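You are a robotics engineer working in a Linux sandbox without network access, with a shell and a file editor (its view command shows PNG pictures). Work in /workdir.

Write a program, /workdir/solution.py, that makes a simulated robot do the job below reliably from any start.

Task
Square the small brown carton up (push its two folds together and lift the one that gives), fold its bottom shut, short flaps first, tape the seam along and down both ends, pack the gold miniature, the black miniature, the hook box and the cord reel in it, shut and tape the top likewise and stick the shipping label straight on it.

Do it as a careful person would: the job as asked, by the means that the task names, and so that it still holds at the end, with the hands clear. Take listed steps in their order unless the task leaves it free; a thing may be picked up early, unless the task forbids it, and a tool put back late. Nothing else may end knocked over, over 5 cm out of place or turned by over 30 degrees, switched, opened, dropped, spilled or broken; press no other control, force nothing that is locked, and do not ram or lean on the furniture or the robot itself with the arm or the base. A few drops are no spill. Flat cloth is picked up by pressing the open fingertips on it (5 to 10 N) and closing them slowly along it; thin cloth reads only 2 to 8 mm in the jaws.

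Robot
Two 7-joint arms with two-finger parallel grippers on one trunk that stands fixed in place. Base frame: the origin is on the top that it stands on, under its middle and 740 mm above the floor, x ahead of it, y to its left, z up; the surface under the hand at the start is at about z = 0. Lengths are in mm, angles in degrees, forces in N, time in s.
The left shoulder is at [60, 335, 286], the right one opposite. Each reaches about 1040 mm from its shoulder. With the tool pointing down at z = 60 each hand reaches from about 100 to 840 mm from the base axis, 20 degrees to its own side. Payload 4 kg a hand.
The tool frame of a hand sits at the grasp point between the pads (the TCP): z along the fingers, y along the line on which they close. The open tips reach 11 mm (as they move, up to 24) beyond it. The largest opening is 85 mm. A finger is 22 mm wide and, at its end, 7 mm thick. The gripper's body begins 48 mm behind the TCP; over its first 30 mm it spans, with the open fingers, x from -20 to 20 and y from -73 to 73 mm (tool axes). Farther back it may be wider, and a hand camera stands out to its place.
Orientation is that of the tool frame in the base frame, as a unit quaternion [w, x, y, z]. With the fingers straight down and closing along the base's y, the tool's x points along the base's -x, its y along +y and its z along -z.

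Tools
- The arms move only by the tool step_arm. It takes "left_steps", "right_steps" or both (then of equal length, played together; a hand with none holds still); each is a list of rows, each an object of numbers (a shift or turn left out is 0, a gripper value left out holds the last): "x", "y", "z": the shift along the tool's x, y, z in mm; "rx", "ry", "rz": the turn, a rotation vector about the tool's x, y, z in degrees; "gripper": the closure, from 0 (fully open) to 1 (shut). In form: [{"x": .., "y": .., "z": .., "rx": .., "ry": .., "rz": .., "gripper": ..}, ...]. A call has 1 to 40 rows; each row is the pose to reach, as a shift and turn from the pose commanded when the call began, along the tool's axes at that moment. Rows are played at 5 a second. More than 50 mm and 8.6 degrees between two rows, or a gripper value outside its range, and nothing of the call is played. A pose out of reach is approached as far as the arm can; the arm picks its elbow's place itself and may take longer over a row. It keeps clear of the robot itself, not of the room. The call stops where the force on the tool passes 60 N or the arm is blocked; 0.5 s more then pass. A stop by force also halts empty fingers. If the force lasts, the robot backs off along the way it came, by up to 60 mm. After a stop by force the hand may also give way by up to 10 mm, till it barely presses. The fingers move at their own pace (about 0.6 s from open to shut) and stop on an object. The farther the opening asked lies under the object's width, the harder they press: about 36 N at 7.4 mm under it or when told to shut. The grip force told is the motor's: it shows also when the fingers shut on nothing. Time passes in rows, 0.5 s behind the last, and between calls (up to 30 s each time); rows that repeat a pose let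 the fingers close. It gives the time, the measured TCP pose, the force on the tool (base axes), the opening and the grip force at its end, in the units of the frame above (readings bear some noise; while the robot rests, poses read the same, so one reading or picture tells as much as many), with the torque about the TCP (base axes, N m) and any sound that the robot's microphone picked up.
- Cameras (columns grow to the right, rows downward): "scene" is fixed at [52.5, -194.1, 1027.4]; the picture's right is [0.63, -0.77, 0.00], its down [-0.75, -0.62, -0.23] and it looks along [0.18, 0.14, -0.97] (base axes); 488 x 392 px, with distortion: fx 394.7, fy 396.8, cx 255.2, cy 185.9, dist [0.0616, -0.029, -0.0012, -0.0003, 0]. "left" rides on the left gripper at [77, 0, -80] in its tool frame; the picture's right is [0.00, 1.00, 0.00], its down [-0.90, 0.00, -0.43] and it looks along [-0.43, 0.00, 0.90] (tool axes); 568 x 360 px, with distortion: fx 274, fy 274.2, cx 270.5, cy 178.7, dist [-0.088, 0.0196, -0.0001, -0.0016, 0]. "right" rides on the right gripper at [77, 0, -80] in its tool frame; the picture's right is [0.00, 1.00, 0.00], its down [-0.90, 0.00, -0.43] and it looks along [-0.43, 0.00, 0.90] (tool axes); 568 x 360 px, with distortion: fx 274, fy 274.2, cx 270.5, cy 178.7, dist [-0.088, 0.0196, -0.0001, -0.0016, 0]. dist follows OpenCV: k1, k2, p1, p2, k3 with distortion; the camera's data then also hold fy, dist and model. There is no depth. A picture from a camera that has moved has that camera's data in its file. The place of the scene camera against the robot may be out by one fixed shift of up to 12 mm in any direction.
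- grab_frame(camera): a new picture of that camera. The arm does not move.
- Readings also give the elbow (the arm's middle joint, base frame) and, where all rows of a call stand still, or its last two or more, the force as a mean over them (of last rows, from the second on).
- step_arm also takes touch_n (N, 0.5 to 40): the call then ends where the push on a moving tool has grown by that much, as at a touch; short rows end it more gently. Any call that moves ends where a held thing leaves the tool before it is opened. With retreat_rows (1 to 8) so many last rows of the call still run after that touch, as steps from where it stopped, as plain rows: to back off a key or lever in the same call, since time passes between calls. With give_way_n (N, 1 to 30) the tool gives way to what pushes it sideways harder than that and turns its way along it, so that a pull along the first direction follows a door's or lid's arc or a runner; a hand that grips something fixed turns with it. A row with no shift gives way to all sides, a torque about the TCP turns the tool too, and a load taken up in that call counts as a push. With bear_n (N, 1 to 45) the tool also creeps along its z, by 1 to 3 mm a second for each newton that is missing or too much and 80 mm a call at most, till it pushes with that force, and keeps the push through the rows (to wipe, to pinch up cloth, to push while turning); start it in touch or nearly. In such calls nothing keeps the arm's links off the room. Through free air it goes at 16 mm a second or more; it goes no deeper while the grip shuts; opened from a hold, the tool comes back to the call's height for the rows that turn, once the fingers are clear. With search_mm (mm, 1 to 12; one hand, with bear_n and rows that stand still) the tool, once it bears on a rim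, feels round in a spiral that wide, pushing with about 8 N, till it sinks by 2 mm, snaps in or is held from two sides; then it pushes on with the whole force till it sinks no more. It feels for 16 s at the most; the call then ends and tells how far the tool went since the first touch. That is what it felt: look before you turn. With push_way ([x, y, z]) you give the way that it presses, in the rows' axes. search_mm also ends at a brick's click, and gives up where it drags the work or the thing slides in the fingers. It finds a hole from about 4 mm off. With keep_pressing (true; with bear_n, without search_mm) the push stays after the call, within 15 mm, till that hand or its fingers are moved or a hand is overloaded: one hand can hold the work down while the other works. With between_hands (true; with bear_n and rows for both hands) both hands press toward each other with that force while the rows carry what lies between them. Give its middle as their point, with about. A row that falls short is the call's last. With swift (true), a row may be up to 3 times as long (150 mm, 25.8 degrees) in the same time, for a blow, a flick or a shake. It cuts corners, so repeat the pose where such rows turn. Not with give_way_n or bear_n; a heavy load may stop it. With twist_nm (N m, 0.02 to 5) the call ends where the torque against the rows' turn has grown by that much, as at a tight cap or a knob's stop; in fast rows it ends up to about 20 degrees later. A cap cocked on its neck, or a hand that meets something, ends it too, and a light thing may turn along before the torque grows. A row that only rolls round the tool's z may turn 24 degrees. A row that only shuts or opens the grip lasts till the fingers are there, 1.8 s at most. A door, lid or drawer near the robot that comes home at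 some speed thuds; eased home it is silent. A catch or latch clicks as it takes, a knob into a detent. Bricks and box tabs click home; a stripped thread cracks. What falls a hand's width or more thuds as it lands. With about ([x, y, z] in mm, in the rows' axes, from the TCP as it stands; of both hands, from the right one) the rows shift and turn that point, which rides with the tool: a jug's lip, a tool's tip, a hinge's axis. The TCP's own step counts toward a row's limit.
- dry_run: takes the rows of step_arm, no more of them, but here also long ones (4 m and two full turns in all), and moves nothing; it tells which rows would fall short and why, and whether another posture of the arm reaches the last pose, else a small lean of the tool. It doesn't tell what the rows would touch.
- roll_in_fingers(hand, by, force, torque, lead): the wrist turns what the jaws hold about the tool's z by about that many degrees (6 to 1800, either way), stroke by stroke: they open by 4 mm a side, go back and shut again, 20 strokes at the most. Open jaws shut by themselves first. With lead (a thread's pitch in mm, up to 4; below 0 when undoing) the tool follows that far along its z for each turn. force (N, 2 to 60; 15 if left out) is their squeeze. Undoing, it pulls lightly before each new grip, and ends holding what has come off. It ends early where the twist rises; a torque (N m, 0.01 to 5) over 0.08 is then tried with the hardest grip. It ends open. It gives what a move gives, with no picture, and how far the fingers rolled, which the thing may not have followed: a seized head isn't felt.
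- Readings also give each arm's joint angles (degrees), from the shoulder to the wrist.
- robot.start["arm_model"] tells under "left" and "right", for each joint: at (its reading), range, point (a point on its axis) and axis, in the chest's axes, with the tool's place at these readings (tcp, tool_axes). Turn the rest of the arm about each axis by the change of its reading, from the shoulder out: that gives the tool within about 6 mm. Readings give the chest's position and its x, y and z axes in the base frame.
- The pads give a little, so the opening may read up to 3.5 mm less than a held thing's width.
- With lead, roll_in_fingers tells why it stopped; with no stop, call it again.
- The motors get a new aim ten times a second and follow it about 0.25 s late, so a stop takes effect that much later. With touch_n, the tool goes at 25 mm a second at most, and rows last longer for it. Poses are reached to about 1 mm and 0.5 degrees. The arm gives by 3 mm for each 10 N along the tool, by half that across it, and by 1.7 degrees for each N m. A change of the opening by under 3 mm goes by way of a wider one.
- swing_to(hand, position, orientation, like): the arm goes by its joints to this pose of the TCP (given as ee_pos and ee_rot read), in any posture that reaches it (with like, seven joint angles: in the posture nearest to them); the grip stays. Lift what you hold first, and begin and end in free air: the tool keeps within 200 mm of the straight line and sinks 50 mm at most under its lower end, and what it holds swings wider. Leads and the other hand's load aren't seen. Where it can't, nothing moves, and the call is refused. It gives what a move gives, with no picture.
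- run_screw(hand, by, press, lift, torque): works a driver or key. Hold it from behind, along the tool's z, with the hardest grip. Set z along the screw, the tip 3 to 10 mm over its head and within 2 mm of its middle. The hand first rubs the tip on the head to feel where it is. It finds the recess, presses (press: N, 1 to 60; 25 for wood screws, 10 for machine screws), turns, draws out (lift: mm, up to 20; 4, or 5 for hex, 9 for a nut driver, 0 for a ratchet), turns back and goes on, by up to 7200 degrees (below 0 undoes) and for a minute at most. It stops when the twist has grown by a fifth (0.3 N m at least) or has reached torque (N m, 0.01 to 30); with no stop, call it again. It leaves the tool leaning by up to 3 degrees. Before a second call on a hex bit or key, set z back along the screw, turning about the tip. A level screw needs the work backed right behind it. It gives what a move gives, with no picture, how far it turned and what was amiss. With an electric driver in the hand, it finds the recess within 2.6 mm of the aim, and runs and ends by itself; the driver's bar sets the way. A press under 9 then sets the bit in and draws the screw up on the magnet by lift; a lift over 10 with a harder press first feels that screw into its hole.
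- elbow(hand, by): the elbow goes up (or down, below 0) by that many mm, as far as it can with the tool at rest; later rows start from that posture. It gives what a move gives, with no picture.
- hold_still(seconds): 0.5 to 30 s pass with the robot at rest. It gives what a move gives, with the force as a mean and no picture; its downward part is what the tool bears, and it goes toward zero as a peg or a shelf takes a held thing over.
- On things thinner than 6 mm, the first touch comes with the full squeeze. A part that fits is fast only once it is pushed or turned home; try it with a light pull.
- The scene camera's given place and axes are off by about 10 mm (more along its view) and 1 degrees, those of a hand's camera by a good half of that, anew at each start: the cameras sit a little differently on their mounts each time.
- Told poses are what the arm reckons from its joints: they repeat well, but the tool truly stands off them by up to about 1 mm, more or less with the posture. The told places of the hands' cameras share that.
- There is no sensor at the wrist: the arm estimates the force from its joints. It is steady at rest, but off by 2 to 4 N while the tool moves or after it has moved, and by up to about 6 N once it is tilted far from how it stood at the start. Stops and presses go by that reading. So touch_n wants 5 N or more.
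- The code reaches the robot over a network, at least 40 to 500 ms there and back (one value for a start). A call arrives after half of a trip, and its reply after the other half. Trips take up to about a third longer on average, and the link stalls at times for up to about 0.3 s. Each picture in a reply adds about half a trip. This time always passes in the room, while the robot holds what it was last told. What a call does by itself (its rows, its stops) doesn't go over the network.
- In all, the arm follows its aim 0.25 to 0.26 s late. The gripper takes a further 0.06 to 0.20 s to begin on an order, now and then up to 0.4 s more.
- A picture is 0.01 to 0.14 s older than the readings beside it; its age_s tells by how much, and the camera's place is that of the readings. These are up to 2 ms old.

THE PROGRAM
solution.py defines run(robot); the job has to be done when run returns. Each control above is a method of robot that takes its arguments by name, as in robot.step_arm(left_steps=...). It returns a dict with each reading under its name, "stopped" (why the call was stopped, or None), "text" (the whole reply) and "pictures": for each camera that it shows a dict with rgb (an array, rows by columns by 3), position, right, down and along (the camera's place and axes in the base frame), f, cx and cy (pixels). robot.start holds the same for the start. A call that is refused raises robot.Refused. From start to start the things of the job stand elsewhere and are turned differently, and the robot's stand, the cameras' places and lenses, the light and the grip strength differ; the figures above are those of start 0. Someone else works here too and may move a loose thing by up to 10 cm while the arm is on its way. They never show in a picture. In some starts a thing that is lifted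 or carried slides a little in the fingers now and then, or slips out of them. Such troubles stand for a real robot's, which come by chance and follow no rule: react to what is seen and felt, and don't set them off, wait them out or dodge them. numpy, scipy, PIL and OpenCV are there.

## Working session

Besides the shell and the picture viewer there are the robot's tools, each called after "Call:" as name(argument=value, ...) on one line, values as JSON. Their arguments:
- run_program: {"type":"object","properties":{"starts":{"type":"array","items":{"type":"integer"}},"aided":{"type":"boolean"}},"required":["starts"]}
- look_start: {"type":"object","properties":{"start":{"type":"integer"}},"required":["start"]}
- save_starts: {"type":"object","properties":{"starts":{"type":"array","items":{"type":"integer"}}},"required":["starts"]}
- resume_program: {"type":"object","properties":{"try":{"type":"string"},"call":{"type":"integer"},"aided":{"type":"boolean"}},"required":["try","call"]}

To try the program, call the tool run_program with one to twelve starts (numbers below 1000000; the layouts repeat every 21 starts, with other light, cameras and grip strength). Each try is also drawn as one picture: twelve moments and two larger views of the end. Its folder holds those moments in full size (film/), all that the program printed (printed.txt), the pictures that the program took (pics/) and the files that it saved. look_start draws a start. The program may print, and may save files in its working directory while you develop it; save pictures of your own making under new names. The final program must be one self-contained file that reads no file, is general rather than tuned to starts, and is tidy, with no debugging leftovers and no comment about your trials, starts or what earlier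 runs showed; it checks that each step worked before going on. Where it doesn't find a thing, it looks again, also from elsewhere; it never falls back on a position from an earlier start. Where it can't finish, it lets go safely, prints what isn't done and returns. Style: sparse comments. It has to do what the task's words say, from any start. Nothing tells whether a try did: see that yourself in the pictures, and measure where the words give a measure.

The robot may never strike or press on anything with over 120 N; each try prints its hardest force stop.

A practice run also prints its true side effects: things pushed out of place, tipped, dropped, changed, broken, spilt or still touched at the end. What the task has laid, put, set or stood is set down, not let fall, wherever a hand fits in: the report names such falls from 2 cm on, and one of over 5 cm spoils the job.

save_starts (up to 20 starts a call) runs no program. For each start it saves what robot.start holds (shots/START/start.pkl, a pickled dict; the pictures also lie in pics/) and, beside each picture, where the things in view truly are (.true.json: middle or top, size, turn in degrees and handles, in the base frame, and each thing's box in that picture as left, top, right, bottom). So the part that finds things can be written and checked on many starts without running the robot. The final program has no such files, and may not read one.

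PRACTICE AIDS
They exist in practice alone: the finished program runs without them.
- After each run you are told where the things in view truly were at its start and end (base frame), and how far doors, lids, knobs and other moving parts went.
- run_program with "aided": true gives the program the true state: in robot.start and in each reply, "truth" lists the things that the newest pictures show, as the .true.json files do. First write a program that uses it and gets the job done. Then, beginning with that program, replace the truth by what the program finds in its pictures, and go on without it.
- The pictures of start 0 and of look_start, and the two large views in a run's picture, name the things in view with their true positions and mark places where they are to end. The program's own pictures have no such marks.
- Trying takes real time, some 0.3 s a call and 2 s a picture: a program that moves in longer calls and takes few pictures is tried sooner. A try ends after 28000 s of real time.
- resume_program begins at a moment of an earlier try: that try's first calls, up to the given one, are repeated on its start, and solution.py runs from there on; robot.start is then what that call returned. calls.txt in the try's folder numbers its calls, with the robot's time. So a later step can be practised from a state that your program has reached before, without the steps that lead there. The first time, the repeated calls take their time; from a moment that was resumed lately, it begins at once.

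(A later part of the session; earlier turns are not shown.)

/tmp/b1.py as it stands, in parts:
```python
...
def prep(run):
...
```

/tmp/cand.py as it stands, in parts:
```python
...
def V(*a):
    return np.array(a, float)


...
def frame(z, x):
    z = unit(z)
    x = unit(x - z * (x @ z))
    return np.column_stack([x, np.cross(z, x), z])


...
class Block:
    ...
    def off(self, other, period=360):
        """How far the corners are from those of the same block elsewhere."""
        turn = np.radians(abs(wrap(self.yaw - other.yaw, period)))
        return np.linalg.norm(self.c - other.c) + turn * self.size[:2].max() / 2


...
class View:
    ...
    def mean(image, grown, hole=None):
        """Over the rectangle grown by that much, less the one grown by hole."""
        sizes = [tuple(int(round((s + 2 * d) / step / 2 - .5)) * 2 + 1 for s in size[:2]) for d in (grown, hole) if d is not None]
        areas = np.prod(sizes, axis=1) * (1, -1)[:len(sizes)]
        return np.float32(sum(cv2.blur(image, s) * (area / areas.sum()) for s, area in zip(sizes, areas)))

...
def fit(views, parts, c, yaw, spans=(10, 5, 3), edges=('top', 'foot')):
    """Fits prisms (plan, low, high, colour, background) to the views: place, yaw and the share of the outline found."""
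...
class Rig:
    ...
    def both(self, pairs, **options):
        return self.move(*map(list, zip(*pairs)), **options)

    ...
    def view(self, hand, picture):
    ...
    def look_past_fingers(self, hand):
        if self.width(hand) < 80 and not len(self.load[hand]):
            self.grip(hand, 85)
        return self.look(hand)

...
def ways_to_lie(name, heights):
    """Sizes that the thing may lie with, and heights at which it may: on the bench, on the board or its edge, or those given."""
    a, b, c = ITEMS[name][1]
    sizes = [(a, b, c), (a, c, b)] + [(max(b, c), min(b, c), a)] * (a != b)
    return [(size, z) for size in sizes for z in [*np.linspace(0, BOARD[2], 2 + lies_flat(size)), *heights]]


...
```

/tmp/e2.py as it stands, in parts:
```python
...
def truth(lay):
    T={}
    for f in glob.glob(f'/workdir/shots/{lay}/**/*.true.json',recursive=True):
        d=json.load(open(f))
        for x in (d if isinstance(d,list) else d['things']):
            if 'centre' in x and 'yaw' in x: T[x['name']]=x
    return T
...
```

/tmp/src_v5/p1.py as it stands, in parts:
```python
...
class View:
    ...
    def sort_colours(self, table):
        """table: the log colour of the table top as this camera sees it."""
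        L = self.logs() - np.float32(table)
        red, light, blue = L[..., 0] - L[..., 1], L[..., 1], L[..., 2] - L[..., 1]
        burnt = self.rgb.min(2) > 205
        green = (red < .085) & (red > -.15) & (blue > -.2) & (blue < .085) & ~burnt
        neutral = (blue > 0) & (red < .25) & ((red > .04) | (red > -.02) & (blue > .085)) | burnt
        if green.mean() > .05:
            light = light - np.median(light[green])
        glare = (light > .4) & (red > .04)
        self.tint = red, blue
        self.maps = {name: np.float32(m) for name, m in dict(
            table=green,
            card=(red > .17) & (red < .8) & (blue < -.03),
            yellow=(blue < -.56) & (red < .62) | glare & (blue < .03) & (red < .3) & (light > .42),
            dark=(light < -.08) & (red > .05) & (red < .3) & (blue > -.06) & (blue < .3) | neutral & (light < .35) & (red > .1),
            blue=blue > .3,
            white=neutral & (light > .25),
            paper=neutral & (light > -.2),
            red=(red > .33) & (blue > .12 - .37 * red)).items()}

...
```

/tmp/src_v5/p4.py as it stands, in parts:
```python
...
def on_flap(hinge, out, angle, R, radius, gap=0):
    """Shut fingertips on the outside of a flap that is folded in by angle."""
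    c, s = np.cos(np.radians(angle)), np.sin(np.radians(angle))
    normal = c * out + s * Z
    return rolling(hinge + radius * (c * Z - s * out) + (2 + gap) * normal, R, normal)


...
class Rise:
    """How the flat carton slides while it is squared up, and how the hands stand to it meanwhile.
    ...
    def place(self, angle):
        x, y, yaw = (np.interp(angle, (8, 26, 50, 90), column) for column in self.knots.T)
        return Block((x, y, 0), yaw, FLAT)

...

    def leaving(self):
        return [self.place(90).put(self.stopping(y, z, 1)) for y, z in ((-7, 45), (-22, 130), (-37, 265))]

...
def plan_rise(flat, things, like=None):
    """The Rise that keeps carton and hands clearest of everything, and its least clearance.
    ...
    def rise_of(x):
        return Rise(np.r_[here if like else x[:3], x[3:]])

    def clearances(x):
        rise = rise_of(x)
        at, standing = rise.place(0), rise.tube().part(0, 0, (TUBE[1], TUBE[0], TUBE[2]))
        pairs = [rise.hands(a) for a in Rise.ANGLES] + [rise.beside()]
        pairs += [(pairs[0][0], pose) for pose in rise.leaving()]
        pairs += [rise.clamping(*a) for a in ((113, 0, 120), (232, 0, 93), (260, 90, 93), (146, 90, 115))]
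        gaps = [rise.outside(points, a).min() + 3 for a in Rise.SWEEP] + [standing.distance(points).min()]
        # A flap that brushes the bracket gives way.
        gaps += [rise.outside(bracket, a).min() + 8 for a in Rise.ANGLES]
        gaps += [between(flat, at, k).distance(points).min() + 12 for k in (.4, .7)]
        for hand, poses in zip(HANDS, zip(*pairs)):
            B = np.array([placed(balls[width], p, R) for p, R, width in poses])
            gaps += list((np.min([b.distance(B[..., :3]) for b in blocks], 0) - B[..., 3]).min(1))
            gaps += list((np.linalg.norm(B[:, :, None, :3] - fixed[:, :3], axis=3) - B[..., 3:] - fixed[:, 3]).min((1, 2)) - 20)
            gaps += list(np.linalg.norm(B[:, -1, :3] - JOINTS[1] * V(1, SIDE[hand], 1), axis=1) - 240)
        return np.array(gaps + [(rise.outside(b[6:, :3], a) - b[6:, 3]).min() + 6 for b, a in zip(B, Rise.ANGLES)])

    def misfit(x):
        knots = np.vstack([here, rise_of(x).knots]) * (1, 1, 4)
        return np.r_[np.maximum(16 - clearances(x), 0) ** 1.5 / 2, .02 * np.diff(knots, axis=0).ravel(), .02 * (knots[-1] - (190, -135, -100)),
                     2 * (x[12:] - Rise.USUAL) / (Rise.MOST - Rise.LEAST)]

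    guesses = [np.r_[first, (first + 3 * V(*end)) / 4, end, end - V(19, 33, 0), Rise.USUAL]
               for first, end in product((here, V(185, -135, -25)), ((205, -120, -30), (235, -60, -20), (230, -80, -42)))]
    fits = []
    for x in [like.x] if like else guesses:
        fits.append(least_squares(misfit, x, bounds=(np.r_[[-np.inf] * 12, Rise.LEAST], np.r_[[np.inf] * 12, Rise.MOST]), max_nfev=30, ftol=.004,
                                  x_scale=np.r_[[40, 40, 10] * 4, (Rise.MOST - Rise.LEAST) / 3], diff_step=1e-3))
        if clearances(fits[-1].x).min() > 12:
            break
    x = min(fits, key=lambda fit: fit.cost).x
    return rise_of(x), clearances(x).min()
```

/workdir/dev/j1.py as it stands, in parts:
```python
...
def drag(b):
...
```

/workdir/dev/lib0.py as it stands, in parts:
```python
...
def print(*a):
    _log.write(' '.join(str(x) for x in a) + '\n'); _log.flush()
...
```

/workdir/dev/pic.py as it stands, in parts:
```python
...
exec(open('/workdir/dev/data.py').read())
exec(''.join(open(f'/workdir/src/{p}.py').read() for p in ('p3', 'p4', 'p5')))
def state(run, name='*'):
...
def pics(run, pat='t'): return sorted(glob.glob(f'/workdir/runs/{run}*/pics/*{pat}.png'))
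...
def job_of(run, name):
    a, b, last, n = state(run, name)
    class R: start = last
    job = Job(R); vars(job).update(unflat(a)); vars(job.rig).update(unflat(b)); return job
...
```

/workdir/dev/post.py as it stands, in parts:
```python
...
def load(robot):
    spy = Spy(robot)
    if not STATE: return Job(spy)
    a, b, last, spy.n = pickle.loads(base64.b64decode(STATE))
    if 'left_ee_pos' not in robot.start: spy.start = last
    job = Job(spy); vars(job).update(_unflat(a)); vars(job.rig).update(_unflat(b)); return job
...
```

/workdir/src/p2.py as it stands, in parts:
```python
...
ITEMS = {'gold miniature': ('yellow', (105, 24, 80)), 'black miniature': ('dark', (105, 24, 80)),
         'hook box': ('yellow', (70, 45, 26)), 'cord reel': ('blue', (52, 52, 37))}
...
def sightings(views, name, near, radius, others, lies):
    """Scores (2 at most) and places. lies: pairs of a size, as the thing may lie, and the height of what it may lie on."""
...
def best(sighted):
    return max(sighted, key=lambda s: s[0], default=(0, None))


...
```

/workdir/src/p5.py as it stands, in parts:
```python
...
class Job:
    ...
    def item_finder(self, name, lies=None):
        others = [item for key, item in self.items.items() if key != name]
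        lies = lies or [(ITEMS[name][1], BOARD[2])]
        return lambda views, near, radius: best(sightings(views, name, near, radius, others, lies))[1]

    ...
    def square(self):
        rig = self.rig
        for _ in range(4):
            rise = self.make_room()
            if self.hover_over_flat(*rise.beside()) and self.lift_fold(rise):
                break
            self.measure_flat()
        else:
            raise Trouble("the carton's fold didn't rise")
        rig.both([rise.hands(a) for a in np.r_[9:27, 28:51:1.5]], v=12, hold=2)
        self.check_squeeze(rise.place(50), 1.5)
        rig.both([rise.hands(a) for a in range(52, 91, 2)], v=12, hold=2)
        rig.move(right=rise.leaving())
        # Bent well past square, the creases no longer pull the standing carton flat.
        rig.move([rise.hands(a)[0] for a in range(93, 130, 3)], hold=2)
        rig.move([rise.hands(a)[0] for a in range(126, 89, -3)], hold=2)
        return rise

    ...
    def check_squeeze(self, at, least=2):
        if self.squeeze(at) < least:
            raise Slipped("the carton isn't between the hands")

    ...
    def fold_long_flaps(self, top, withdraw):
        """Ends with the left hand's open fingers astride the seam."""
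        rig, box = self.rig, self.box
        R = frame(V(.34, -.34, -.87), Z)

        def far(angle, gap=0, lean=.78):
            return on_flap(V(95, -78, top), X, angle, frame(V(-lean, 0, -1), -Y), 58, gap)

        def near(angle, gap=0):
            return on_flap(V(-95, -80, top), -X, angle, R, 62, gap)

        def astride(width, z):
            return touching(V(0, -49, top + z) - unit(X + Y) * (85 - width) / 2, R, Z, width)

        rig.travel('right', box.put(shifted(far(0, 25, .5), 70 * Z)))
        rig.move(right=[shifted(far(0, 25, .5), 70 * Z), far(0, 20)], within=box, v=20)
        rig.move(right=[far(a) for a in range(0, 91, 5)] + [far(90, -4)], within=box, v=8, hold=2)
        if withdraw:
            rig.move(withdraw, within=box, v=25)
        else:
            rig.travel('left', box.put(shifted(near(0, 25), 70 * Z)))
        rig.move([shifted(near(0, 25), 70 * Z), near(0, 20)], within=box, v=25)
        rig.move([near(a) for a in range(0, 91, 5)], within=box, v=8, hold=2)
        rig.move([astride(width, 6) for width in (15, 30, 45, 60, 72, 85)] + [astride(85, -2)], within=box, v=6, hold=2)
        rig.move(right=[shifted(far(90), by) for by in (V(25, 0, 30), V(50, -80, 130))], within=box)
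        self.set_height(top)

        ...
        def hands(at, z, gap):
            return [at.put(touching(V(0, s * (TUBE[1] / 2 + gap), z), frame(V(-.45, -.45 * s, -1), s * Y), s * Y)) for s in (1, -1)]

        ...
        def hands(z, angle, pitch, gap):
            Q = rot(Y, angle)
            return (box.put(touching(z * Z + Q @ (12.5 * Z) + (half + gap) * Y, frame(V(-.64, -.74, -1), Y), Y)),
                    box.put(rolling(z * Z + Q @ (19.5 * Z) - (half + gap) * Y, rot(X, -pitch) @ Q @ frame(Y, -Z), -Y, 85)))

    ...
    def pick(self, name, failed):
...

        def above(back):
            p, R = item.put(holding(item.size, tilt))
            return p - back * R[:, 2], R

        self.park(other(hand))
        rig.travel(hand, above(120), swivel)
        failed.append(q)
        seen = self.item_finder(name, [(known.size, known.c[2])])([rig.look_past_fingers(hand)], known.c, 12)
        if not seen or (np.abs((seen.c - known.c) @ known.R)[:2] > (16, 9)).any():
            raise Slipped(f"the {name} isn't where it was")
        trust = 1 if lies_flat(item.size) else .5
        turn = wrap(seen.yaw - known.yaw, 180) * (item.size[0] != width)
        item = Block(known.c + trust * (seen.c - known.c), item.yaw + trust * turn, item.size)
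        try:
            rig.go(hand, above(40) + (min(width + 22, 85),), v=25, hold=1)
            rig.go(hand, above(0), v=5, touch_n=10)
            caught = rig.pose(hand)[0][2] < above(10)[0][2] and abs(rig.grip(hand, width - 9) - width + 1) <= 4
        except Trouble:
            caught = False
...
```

```bash
cd /workdir; python3 - <<'E'
s=open('src/p4.py').read()
old='''        knots = np.vstack([here, rise_of(x).knots]) * (1, 1, 4)
        return np.r_[np.maximum(16 - clearances(x), 0) ** 1.5 / 2, .02 * np.diff(knots, axis=0).ravel(), .02 * (knots[-1] - (190, -135, -100)),
                     2 * (x[12:] - Rise.USUAL) / (Rise.MOST - Rise.LEAST)]
'''
new='''        rise = rise_of(x)
        knots = np.vstack([here, rise.knots]) * (1, 1, 4)
        dragged = rise.place(8).off(rise.place(26))  # while the fold hangs on one fingertip by friction alone
        return np.r_[np.maximum(16 - clearances(x), 0) ** 1.5 / 2, .02 * np.diff(knots, axis=0).ravel(), .02 * (knots[-1] - (190, -135, -100)),
                     2 * (x[12:] - Rise.USUAL) / (Rise.MOST - Rise.LEAST), .15 * max(dragged - 85, 0)]
'''
assert old in s; open('src/p4.py','w').write(s.replace(old,new))
s=open('src/p5.py').read()
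old='''        rig.both([rise.hands(a) for a in np.r_[9:27, 28:51:1.5]], v=12, hold=2)
        self.check_squeeze(rise.place(50), 1.5)
'''
new='''        for angles in (np.r_[9:17], np.r_[17:27], np.r_[28:38:1.5], np.r_[38:51:1.5]):
            rig.both([rise.hands(a) for a in angles], v=12, hold=2)
            self.check_squeeze(rise.place(angles[-1]), 1.5)
'''
assert old in s; s=s.replace(old,new)
old='''        def far(angle, gap=0, lean=.78):
            return on_flap(V(95, -78, top), X, angle, frame(V(-lean, 0, -1), -Y), 58, gap)

        def near(angle, gap=0):
            return on_flap(V(-95, -80, top), -X, angle, R, 62, gap)
'''
new='''        # Pushed near its hinge, a fresh crease would sooner slide the carton than bend.
        def far(angle, gap=0, lean=.78):
            return on_flap(V(95, -78, top), X, angle, frame(V(-lean, 0, -1), -Y), np.interp(angle, (25, 75), (70, 58)), gap)

        def near(angle, gap=0):
            return on_flap(V(-95, -80, top), -X, angle, R, np.interp(angle, (30, 80), (78, 62)), gap)
'''
assert old in s; s=s.replace(old,new)
s=s.replace("+ [far(90, -4)]","+ [far(90, -6)]")
old='''        seen = self.item_finder(name, [(known.size, known.c[2])])([rig.look_past_fingers(hand)], known.c, 12)
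'''
new='''        seen = self.item_finder(name, [(known.size, known.c[2])])([rig.look_past_fingers(hand)], known.c, 12)
        if not seen and len(failed) > 1:  # it has only just been found here from other sides
            seen = known
'''
assert old in s; s=s.replace(old,new)
open('src/p5.py','w').write(s)
E
cat > /tmp/e4.py <<'E'
exec(open('/workdir/dev/pic.py').read())
runs=sys.argv[1:]
for run in runs:
    job=job_of(run,'1'); t=time.time()
    r,room=plan_rise(job.flat,job.rig.things); print(run,int(run.split('start')[1])%21,r.knots.ravel(),round(r.place(8).off(r.place(26))),round(room,1),round(time.time()-t),[l[11:].strip() for l in open(f'runs/{run}/log.txt') if 'plan_rise' in l][0],flush=True)
E
(OMP_NUM_THREADS=1 python3 /tmp/e4.py 073_start129 073_start126 070_start110 070_start111 070_start107 071_start102 071_start103 071_start104 071_start106 071_start109 $(ls runs | grep 066_start) > /tmp/e4.out 2>&1 &)
cat > /tmp/e5.py <<'E'
import pickle,numpy as np,cv2
R=pickle.load(open('/tmp/hook.pkl','rb')); rows=[]
for run,f,close,c,yaw,T,old,hid,px in R:
    u=np.round(px.reshape(-1,2)).astype(int); ok=(u[:,0]>=0)&(u[:,0]<568)&(u[:,1]>=0)&(u[:,1]<360); u=u[ok]
    if len(u)<200 or hid[u[:,1],u[:,0]].mean()>.1: continue
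    red,blue,light=(np.float32(T[...,i]) for i in range(3))
    new=old|(light>.22)&(red>.04)&(red<.2)&(blue<-.12)
    s=lambda m:m[u[:,1],u[:,0]]
    rows.append((s(old).mean(),s(new).mean(),(new&~old&(hid==0)).sum(),run,f[-13:],close,*[np.median(s(m)) for m in (red,blue,light)]))
rows.sort(); print(len(rows))
for r in rows[:26]: print(*[round(float(x),2) if isinstance(x,(float,np.floating)) else x for x in r])
print('new',np.percentile([r[1] for r in rows],[0,2,5,10,50]).round(2),'extra px',np.percentile([r[2] for r in rows],[50,90,97,100]))
for r in sorted(rows,key=lambda r:r[1])[:8]+sorted(rows,key=lambda r:-r[2])[:4]: print(*[round(float(x),2) if isinstance(x,(float,np.floating)) else x for x in r])
E
python3 /tmp/e5.py
```

```text
287
0.0 0.47 2176 072_start124 288_right.png True 0.14 -0.2 0.22
0.07 0.48 721 066_start46 /009_left.png False 0.15 -0.17 0.36
0.1 0.6 825 072_start121 /015_left.png False 0.16 -0.24 0.34
0.1 0.49 449 070_start108 /006_left.png False 0.14 -0.09 0.38
0.11 0.48 443 071_start108 /006_left.png False 0.14 -0.09 0.37
0.14 0.54 725 066_start51 /011_left.png False 0.14 -0.15 0.36
0.19 0.54 602 072_start130 /010_left.png False 0.16 -0.23 0.34
0.2 0.35 190 067_start82 /008_left.png False 0.22 -0.34 0.27
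0.21 0.57 446 070_start110 /007_left.png False 0.17 -0.2 0.31
0.26 0.61 552 072_start121 /008_left.png False 0.17 -0.31 0.28
0.27 0.75 597 072_start129 /006_left.png False 0.19 -0.37 0.33
0.31 0.46 225 067_start69 /018_left.png False 0.12 0.02 0.5
0.31 0.47 343 072_start121 /013_left.png False 0.12 -0.03 0.44
0.31 0.68 582 067_start72 /011_left.png False 0.18 -0.31 0.37
0.33 0.74 476 066_start45 /008_left.png False 0.17 -0.21 0.4
0.37 0.6 284 067_start82 /017_left.png False 0.18 -0.2 0.38
0.4 0.71 534 070_start102 /014_left.png False 0.16 -0.3 0.37
0.4 0.71 534 071_start102 /014_left.png False 0.16 -0.3 0.37
0.41 0.67 427 071_start109 /008_left.png False 0.18 -0.23 0.41
0.43 0.57 121 067_start69 /009_left.png False 0.21 -0.54 0.22
0.44 0.44 0 071_start102 /323_left.png True 0.26 -0.31 0.1
0.44 0.68 436 070_start109 /008_left.png False 0.18 -0.22 0.41
0.45 0.45 1 067_start81 /294_left.png True 0.29 -0.3 0.01
0.45 0.64 278 066_start58 /016_left.png False 0.19 -0.31 0.39
0.46 0.65 311 067_start81 /015_left.png False 0.17 -0.25 0.41
0.46 0.66 345 072_start121 /000_left.png False 0.12 -0.06 0.48
new [0.35 0.48 0.58 0.66 0.97] extra px [  41.    447.2   722.68 2176.  ]
0.2 0.35 190 067_start82 /008_left.png False 0.22 -0.34 0.27
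0.44 0.44 0 071_start102 /323_left.png True 0.26 -0.31 0.1
0.45 0.45 1 067_start81 /294_left.png True 0.29 -0.3 0.01
0.31 0.46 225 067_start69 /018_left.png False 0.12 0.02 0.5
0.31 0.47 343 072_start121 /013_left.png False 0.12 -0.03 0.44
0.0 0.47 2176 072_start124 288_right.png True 0.14 -0.2 0.22
0.11 0.48 443 071_start108 /006_left.png False 0.14 -0.09 0.37
0.07 0.48 721 066_start46 /009_left.png False 0.15 -0.17 0.36
0.0 0.47 2176 072_start124 288_right.png True 0.14 -0.2 0.22
1.0 1.0 2090 067_start71 /296_left.png True 0.2 -0.93 0.28
0.54 0.97 1132 072_start124 /008_left.png False 0.14 -0.2 0.44
0.62 0.82 1030 068_start94 298_right.png True 0.21 -0.69 0.25
```

```bash
cd /workdir; python3 - <<'E'
s=open('src/p1.py').read()
old="yellow=(blue < -.56) & (red < .62) | glare & (blue < .03) & (red < .3) & (light > .42),"
new="yellow=(blue < -.56) & (red < .62) | glare & (blue < .03) & (red < .3) & (light > .42) | pale,"
assert old in s; s=s.replace(old,new)
s=s.replace("""        glare = (light > .4) & (red > .04)
""","""        glare = (light > .4) & (red > .04)
        pale = (light > .12) & (red > .085) & (red < .2) & (blue < -.11)
""")
open('src/p1.py','w').write(s)
E
cat > /tmp/e6.py <<'E'
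exec(open('/tmp/e2.py').read().split("def one")[0])
cv2.setNumThreads(1)
run='072_start124'; st=prep(run); fs=pics(run); N=lambda *k:[view(f,st) for f in fs if os.path.basename(f)[:3] in k]
sh=lambda S:[(round(s,2),b.c.round(),round(b.yaw),b.size[2]) for s,b in sorted(S,key=lambda x:-x[0])[:2]]
print('close',sh(sightings(N('288'),'hook box',V(167,196,11),12,[],[((70,45,26),11)])))
for k in (('296','299','301'),('304','306','309'),('318','320','323')): print(k,sh(sightings(N(*k),'hook box',V(167,196,11) if k[0]!='304' else V(240,-100,0),240,[],ways_to_lie('hook box',[]))),flush=True)
for d in sorted(glob.glob('/workdir/runs/072_*')+glob.glob('/workdir/runs/070_*')+glob.glob('/workdir/runs/067_start[678][129]')):
    run=os.path.basename(d); T=truth(int(run.split('start')[1])%21); st=prep(run); fs=pics(run); out=[]
    if 'hook box' not in T or 'gold miniature' not in T: continue
    vs=[view(f,st) for f in fs[:10] if 'left' in f]; gold=[]
    for name in ('gold miniature','hook box'):
        c=V(*T[name]['centre']); s,b=best(sightings(vs,name,V(260,200),270,gold,[(ITEMS[name][1],11)])); gold=[b]
        out.append(f'{s:.2f}/{np.linalg.norm((b.c-c)[:2]):.0f}')
        for f in fs[10:]:
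            d=json.load(open(f[:-4]+'.json'))
            if d['position'][2]<300 and np.linalg.norm((V(*d['position'])-c)[:2])<85:
                s,b=best(sightings([view(f,st)],name,c,12,[],[(ITEMS[name][1],11)])); out.append(f'c{s:.2f}/{np.linalg.norm((b.c-c)[:2]):.0f}' if b else 'cNONE'); break
    print(run,*out,flush=True)
E
OMP_NUM_THREADS=1 timeout 200 python3 /tmp/e6.py; cat /tmp/e4.out
```

```text
close [(np.float64(1.13), array([166., 197.,  11.]), 70, np.float64(26.0))]
('296', '299', '301') [(np.float64(1.54), array([168., 196.,  11.]), 70, np.float64(26.0)), (np.float64(1.33), array([167., 195.,   0.]), 70, np.float64(26.0))]
('304', '306', '309') [(np.float64(0.8), array([ 261., -176.,   11.]), 92, np.float64(70.0)), (np.float64(0.74), array([ 261., -177.,    0.]), 95, np.float64(70.0))]
('318', '320', '323') [(np.float64(1.68), array([167., 196.,  11.]), 71, np.float64(26.0)), (np.float64(1.39), array([166., 194.,   0.]), 70, np.float64(26.0))]
067_start69 1.41/1 c0.53/3 1.23/2
067_start71 1.50/2 c1.35/2 1.88/1 c1.90/0
067_start72 1.56/2 c1.46/3 1.72/2 c1.70/1
067_start81 1.29/1 c1.37/2 1.50/0 c1.85/2
067_start82 1.46/1 c1.45/3 1.10/1 c1.22/1
070_start102 1.39/0 c1.35/3 1.74/0
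070_start103 1.46/1 c1.43/4 1.65/0
070_start105 1.45/2 1.73/2 c1.84/0
070_start106 1.66/1 c1.49/1 1.74/1
070_start107 1.44/1 c1.19/2 1.62/2 c1.46/2
070_start108 1.37/4 1.36/3
070_start109 1.57/2 c1.22/2 1.50/1 c1.19/3
070_start110 1.31/1 c1.48/4 1.46/2 c1.74/1
070_start111 1.43/1 c1.34/0 1.57/2
072_start119 1.41/1 cNONE 1.55/2 c1.91/12
072_start120 1.29/0 c1.72/0 1.81/2 cNONE
072_start121 1.60/1 c1.13/9 1.18/1 c1.05/1
072_start122 1.45/2 c0.84/2 1.57/1 c1.88/1
072_start123 1.55/3 c1.38/7 1.60/2 c1.90/2
072_start124 1.10/1 c1.35/4 1.52/0 c1.13/1
072_start126 1.44/2 1.60/0
072_start127 1.62/2 c1.45/2 1.69/2 c1.86/2
072_start128 1.48/1 c1.08/3 1.81/3 c1.68/1
072_start129 1.47/0 c1.31/0 1.64/1
072_start130 1.60/1 c1.26/6 1.61/0 c1.34/1
073_start129 3 [ 144.4 -189.6  -14.3  184.2 -144.2  -23.6  202.  -103.4  -31.   184.3 -160.2  -20.3] 93 5.5 16 [108. -190.5 -1.5] [187.2 -159.1 -18.9] 5.5
073_start126 0 [ 172.2 -118.   -19.3  224.5  -23.8  -34.8  237.9  -27.   -33.2  203.5 -119.   -15.3] 163 8.2 13 [145.2 -152. -13.1] [194.9 -129. -24.4] 10.7
```

```bash
cd /workdir; pkill -f e4.py; cat /tmp/e4.out; cat > /tmp/e4.py <<'E'
src=open('/workdir/dev/pic.py').read()
import sys
if sys.argv[1]=='old': src=src.replace("open(f'/workdir/src/{p}.py')","open(f'/tmp/src_v5/{p}.py')")
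exec(src)
from multiprocessing import Pool
def one(run):
    job=job_of(run,'1'); t=time.time()
    r,room=plan_rise(job.flat,job.rig.things)
    al=lambda a,b:[round((r.hands(b)[k][0]-r.hands(a)[k][0])@r.place((a+b)/2).R[:,0]) for k in (0,1)]
    print(run[-8:],int(run.split('start')[1])%21,r.knots.ravel().round().astype(int),round(r.place(8).off(r.place(26))),al(8,26),al(26,50),round(room,1),round(time.time()-t),flush=True)
runs={}
for f in sorted(glob.glob('/workdir/runs/0[67]*/state_1_*.pkl')):
    run=f.split('/')[-2]; runs[int(run.split('start')[1])%21]=run
Pool(2).map(one,[runs[k] for k in sorted(runs) if len(sys.argv)<3 or str(k) in sys.argv[2:]],1)
E
OMP_NUM_THREADS=1 timeout 280 python3 /tmp/e4.py old
```

```text
073_start129 3 [ 144.4 -189.6  -14.3  184.2 -144.2  -23.6  202.  -103.4  -31.   184.3 -160.2  -20.3] 93 5.5 16 [108. -190.5 -1.5] [187.2 -159.1 -18.9] 5.5
073_start126 0 [ 172.2 -118.   -19.3  224.5  -23.8  -34.8  237.9  -27.   -33.2  203.5 -119.   -15.3] 163 8.2 13 [145.2 -152. -13.1] [194.9 -129. -24.4] 10.7
070_start110 5 [ 163.  -151.8   -9.8  196.9 -130.   -23.3  224.   -78.9  -32.2  199.6 -166.6  -34.3] 88 9.7 10 [207.2 -148.4 -24.4] [192.7 -158.9 -36.6] 11.0
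070_start111 6 [ 140.4 -185.8  -12.3  186.  -166.6  -22.3  204.7 -104.8  -27.3  196.1 -146.8  -29.2] 85 14.6 2 [148.9 -186.2 -14.3] [199.7 -149.3 -28.4] 14.7
070_start107 2 [ 171.1 -121.1  -17.2  215.6  -74.2  -32.2  239.4  -42.9  -36.2  201.1 -130.7  -19.7] 118 12.6 6 [153.3 -123.2 -12.1] [201.4 -130.8 -19.5] 12.7
start106 1 [ 162 -140  -11  222  -70  -27  202 -113  -27  201 -111  -31] 148 [83, -20] [1, 1] 14.7 2
start107 2 [ 153 -123  -12  219  -76  -32  240  -43  -36  201 -131  -20] 153 [107, -26] [10, -14] 12.7 4
start126 0 [ 145 -152  -13  233  -23  -37  241  -31  -38  195 -129  -24] 240 [100, -56] [14, 7] 10.7 16
start129 3 [ 108 -190   -1  186 -142  -23  203 -101  -30  187 -159  -19] 170 [136, -10] [18, -25] 5.5 15
start109 4 [ 148 -152   -6  235  -51  -29  228  -40  -17  217 -154  -14] 217 [126, -29] [-49, 23] 9.7 12
start111 6 [ 149 -186  -14  185 -169  -22  208 -100  -28  200 -149  -28] 67 [53, 2] [10, -25] 14.7 2
start110 5 [ 207 -148  -24  198 -128  -21  232  -88  -32  193 -159  -37] 34 [-27, -5] [49, -19] 11.0 10
3_start8 8 [ 155 -153  -10  190 -152  -21  191 -142  -24  191 -137  -24] 72 [67, -4] [6, -11] 14.8 4
_start51 9 [ 156 -152  -10  191 -148  -21  192 -137  -24  192 -135  -25] 73 [66, -6] [7, -11] 14.8 3
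_start49 7 [ 163 -159  -12  202 -122  -20  207 -103  -24  185 -177  -19] 84 [54, -3] [9, -14] 14.8 10
_start52 10 [ 146 -189  -12  181 -164  -23  195 -125  -27  216 -183  -26] 82 [61, -12] [9, -18] 14.7 3
_start55 13 [ 183 -149  -18  196 -152  -21  191 -151  -23  192 -154  -26] 27 [25, 0] [1, -10] 15.7 9
_start53 11 [ 149 -158   -9  192 -129  -24  218  -84  -33  188 -154  -30] 106 [81, -19] [31, -26] 5.5 12
_start14 14 [ 142 -127   -9  201  -73  -30  225  -21  -31  248 -115  -14] 157 [106, -36] [-3, -13] 2.8 15
_start58 16 [ 156 -152  -11  188 -154  -22  187 -147  -24  189 -142  -25] 70 [65, -5] [5, -11] 14.8 3
_start15 15 [ 178 -149  -20  190 -138  -24  207  -99  -32  186 -156  -27] 30 [20, -7] [23, -28] 13.1 16
_start59 17 [ 153 -138  -11  220  -37  -28  246  -53  -36  209 -107  -18] 183 [85, -32] [54, 8] 14.8 6
start103 19 [ 158 -171  -12  199 -136  -19  204 -111  -22  203 -123  -18] 77 [51, 7] [9, -15] 14.8 6
start102 18 [ 182 -152  -15  196 -157  -23  228 -104  -32  188 -163  -20] 44 [41, -13] [35, -23] 15.5 11
start104 20 [ 146 -149  -10  222  -19  -31  250  -28  -30  195 -137  -20] 223 [91, -44] [27, 29] 9.6 15
```

```bash
cd /workdir; python3 - <<'E'
s=open('src/p4.py').read()
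old="        dragged = rise.place(8).off(rise.place(26))  # while the fold hangs on one fingertip by friction alone\n"
new="""        # While the fold hangs on one fingertip by friction alone, it can't be dragged far along itself.
        dragged = abs((rise.hands(26)[0][0] - rise.hands(8)[0][0]) @ rise.place(17).R[:, 0])
"""
assert old in s; s=s.replace(old,new).replace(".15 * max(dragged - 85, 0)]",".15 * max(dragged - 85, 0)]")
open('src/p4.py','w').write(s)
E
OMP_NUM_THREADS=1 timeout 280 python3 /tmp/e4.py new 0 2 3 4 14 20 11 17
```

```text
start107 2 [ 152 -145   -8  210  -62  -28  256  -26  -29  220 -136  -19] 172 [93, -39] [26, 19] 9.1 12
start126 0 [ 149 -142  -15  249  -19  -41  240  -31  -38  193 -133  -24] 251 [113, -60] [-8, 7] 10.9 19
start129 3 [ 115 -200   -6  186 -142  -23  203 -100  -30  185 -160  -20] 156 [111, -7] [18, -24] 5.5 18
start109 4 [ 159 -147  -10  232  -53  -28  230  -44  -21  221 -156  -13] 182 [95, -23] [-28, 12] 9.9 14
_start53 11 [ 149 -158   -9  192 -129  -24  219  -84  -33  188 -154  -30] 106 [82, -19] [32, -25] 5.5 13
_start59 17 [ 163 -118  -13  218  -80  -31  190 -128  -30  198 -114  -34] 132 [94, -27] [-4, 4] 12.1 3
_start14 14 [ 139 -127   -8  201  -73  -31  225  -21  -31  252 -115  -14] 161 [110, -36] [-3, -13] 2.9 15
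start104 20 [ 141 -154   -9  221  -21  -31  248  -23  -26  194 -138  -22] 233 [100, -45] [10, 37] 8.8 18
```

```bash
cd /workdir; cp /tmp/src_v5/p4.py src/p4.py; python3 - <<'E'
s=open('src/p4.py').read()
old="    x = min(fits, key=lambda fit: fit.cost).x\n"
new="    x = min(fits, key=lambda fit: fit.cost + 2 * max(rise_of(fit.x).drag() - 110, 0)).x\n"
assert old in s; s=s.replace(old,new)
old="    def leaving(self):\n"
new='''    def drag(self):
        """How far the fold is drawn along itself while it hangs on the left fingertip by friction alone."""
        return abs((self.hands(26)[0][0] - self.hands(8)[0][0]) @ self.place(17).R[:, 0])

'''+old
s=s.replace(old,new)
open('src/p4.py','w').write(s)
E
cat > /tmp/e7.py <<'E'
exec(open('/workdir/dev/pic.py').read())
from multiprocessing import Pool
_ls=least_squares
def one(run):
    out=[]
    def ls(*a,**k):
        f=_ls(*a,**k); r=Rise(f.x); out.append(f'   {f.cost:.0f} {r.knots.ravel().round().astype(int)} {r.drag():.0f}'); return f
    globals()['least_squares']=ls
    job=job_of(run,'1'); r,room=plan_rise(job.flat,job.rig.things); print(run,r.knots[0],room,*out,sep='\n',flush=True)
Pool(2).map(one,['073_start129','071_start108','071_start109','070_start108'],1)
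E
OMP_NUM_THREADS=1 python3 /tmp/e7.py
```

```text
071_start108
[ 154.4 -185.8  -17.5]
5.5
   542 [ 107 -199   -6  184 -147  -23  201 -105  -31  183 -169  -27] 117
   794 [ 133 -222  -35  178 -164  -22  195 -114  -32  187 -161  -18] 29
   761 [ 112 -199   -5  183 -148  -24  214 -118  -37  182 -168  -27] 117
   1775 [ 178 -156  -21  183 -146  -22  204  -95  -29  208 -166  -29] 5
   319 [ 154 -186  -18  184 -147  -23  203 -100  -29  189 -160  -18] 32
   2144 [ 180 -148  -22  181 -147  -22  221 -118  -39  193 -167  -33] 4
073_start129
[ 108.  -190.5   -1.5]
5.5
   275 [ 108 -190   -1  186 -142  -23  203 -101  -30  187 -159  -19] 136
   992 [ 109 -216  -27  174 -172  -22  205  -92  -28  210 -158  -15] 24
   3207 [ 105 -203   -4  197 -144  -29  209 -110  -34  219 -160  -36] 149
   373 [ 156 -185  -19  184 -144  -23  204  -96  -29  191 -157  -17] 27
   2438 [ 143 -199  -10  187 -133  -24  214  -65  -14  213 -167  -21] 67
   7872 [ 179 -162  -24  210 -144  -35  225 -110  -39  219 -159  -36] 51
071_start109
[ 167.4 -151.1   -8.1]
9.337455422290105
   182 [ 166 -147  -10  201 -112  -22  197 -123  -24  185 -152  -20] 63
   141 [ 167 -151   -8  206 -102  -25  233  -48  -27  209 -153  -15] 75
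   141 [ 163 -156   -5  199 -115  -23  236  -56  -31  187 -152  -19] 81
   801 [ 206 -132  -26  203 -105  -28  200 -109  -30  185 -152  -20] 8
   133 [ 148 -152   -6  235  -51  -29  228  -40  -17  217 -154  -14] 126
   754 [ 205 -132  -26  199 -111  -27  208 -101  -32  185 -153  -20] 11
070_start108
[ 109.9 -200.6   -5.6]
5.5
   277 [ 110 -201   -6  185 -146  -23  201 -103  -30  191 -161  -18] 115
   1120 [ 131 -233  -36  174 -174  -22  204  -91  -26  209 -160  -15] 37
   5495 [  99 -203   -5  216 -142  -35  223 -113  -38  212 -163  -31] 184
   574 [ 180 -148  -22  181 -151  -24  199 -109  -32  178 -163  -22] 8
   824 [ 176 -159  -22  182 -150  -23  207  -89  -24  236 -168  -23] 9
   7540 [ 183 -162  -25  206 -150  -35  223 -112  -39  215 -162  -33] 45
```

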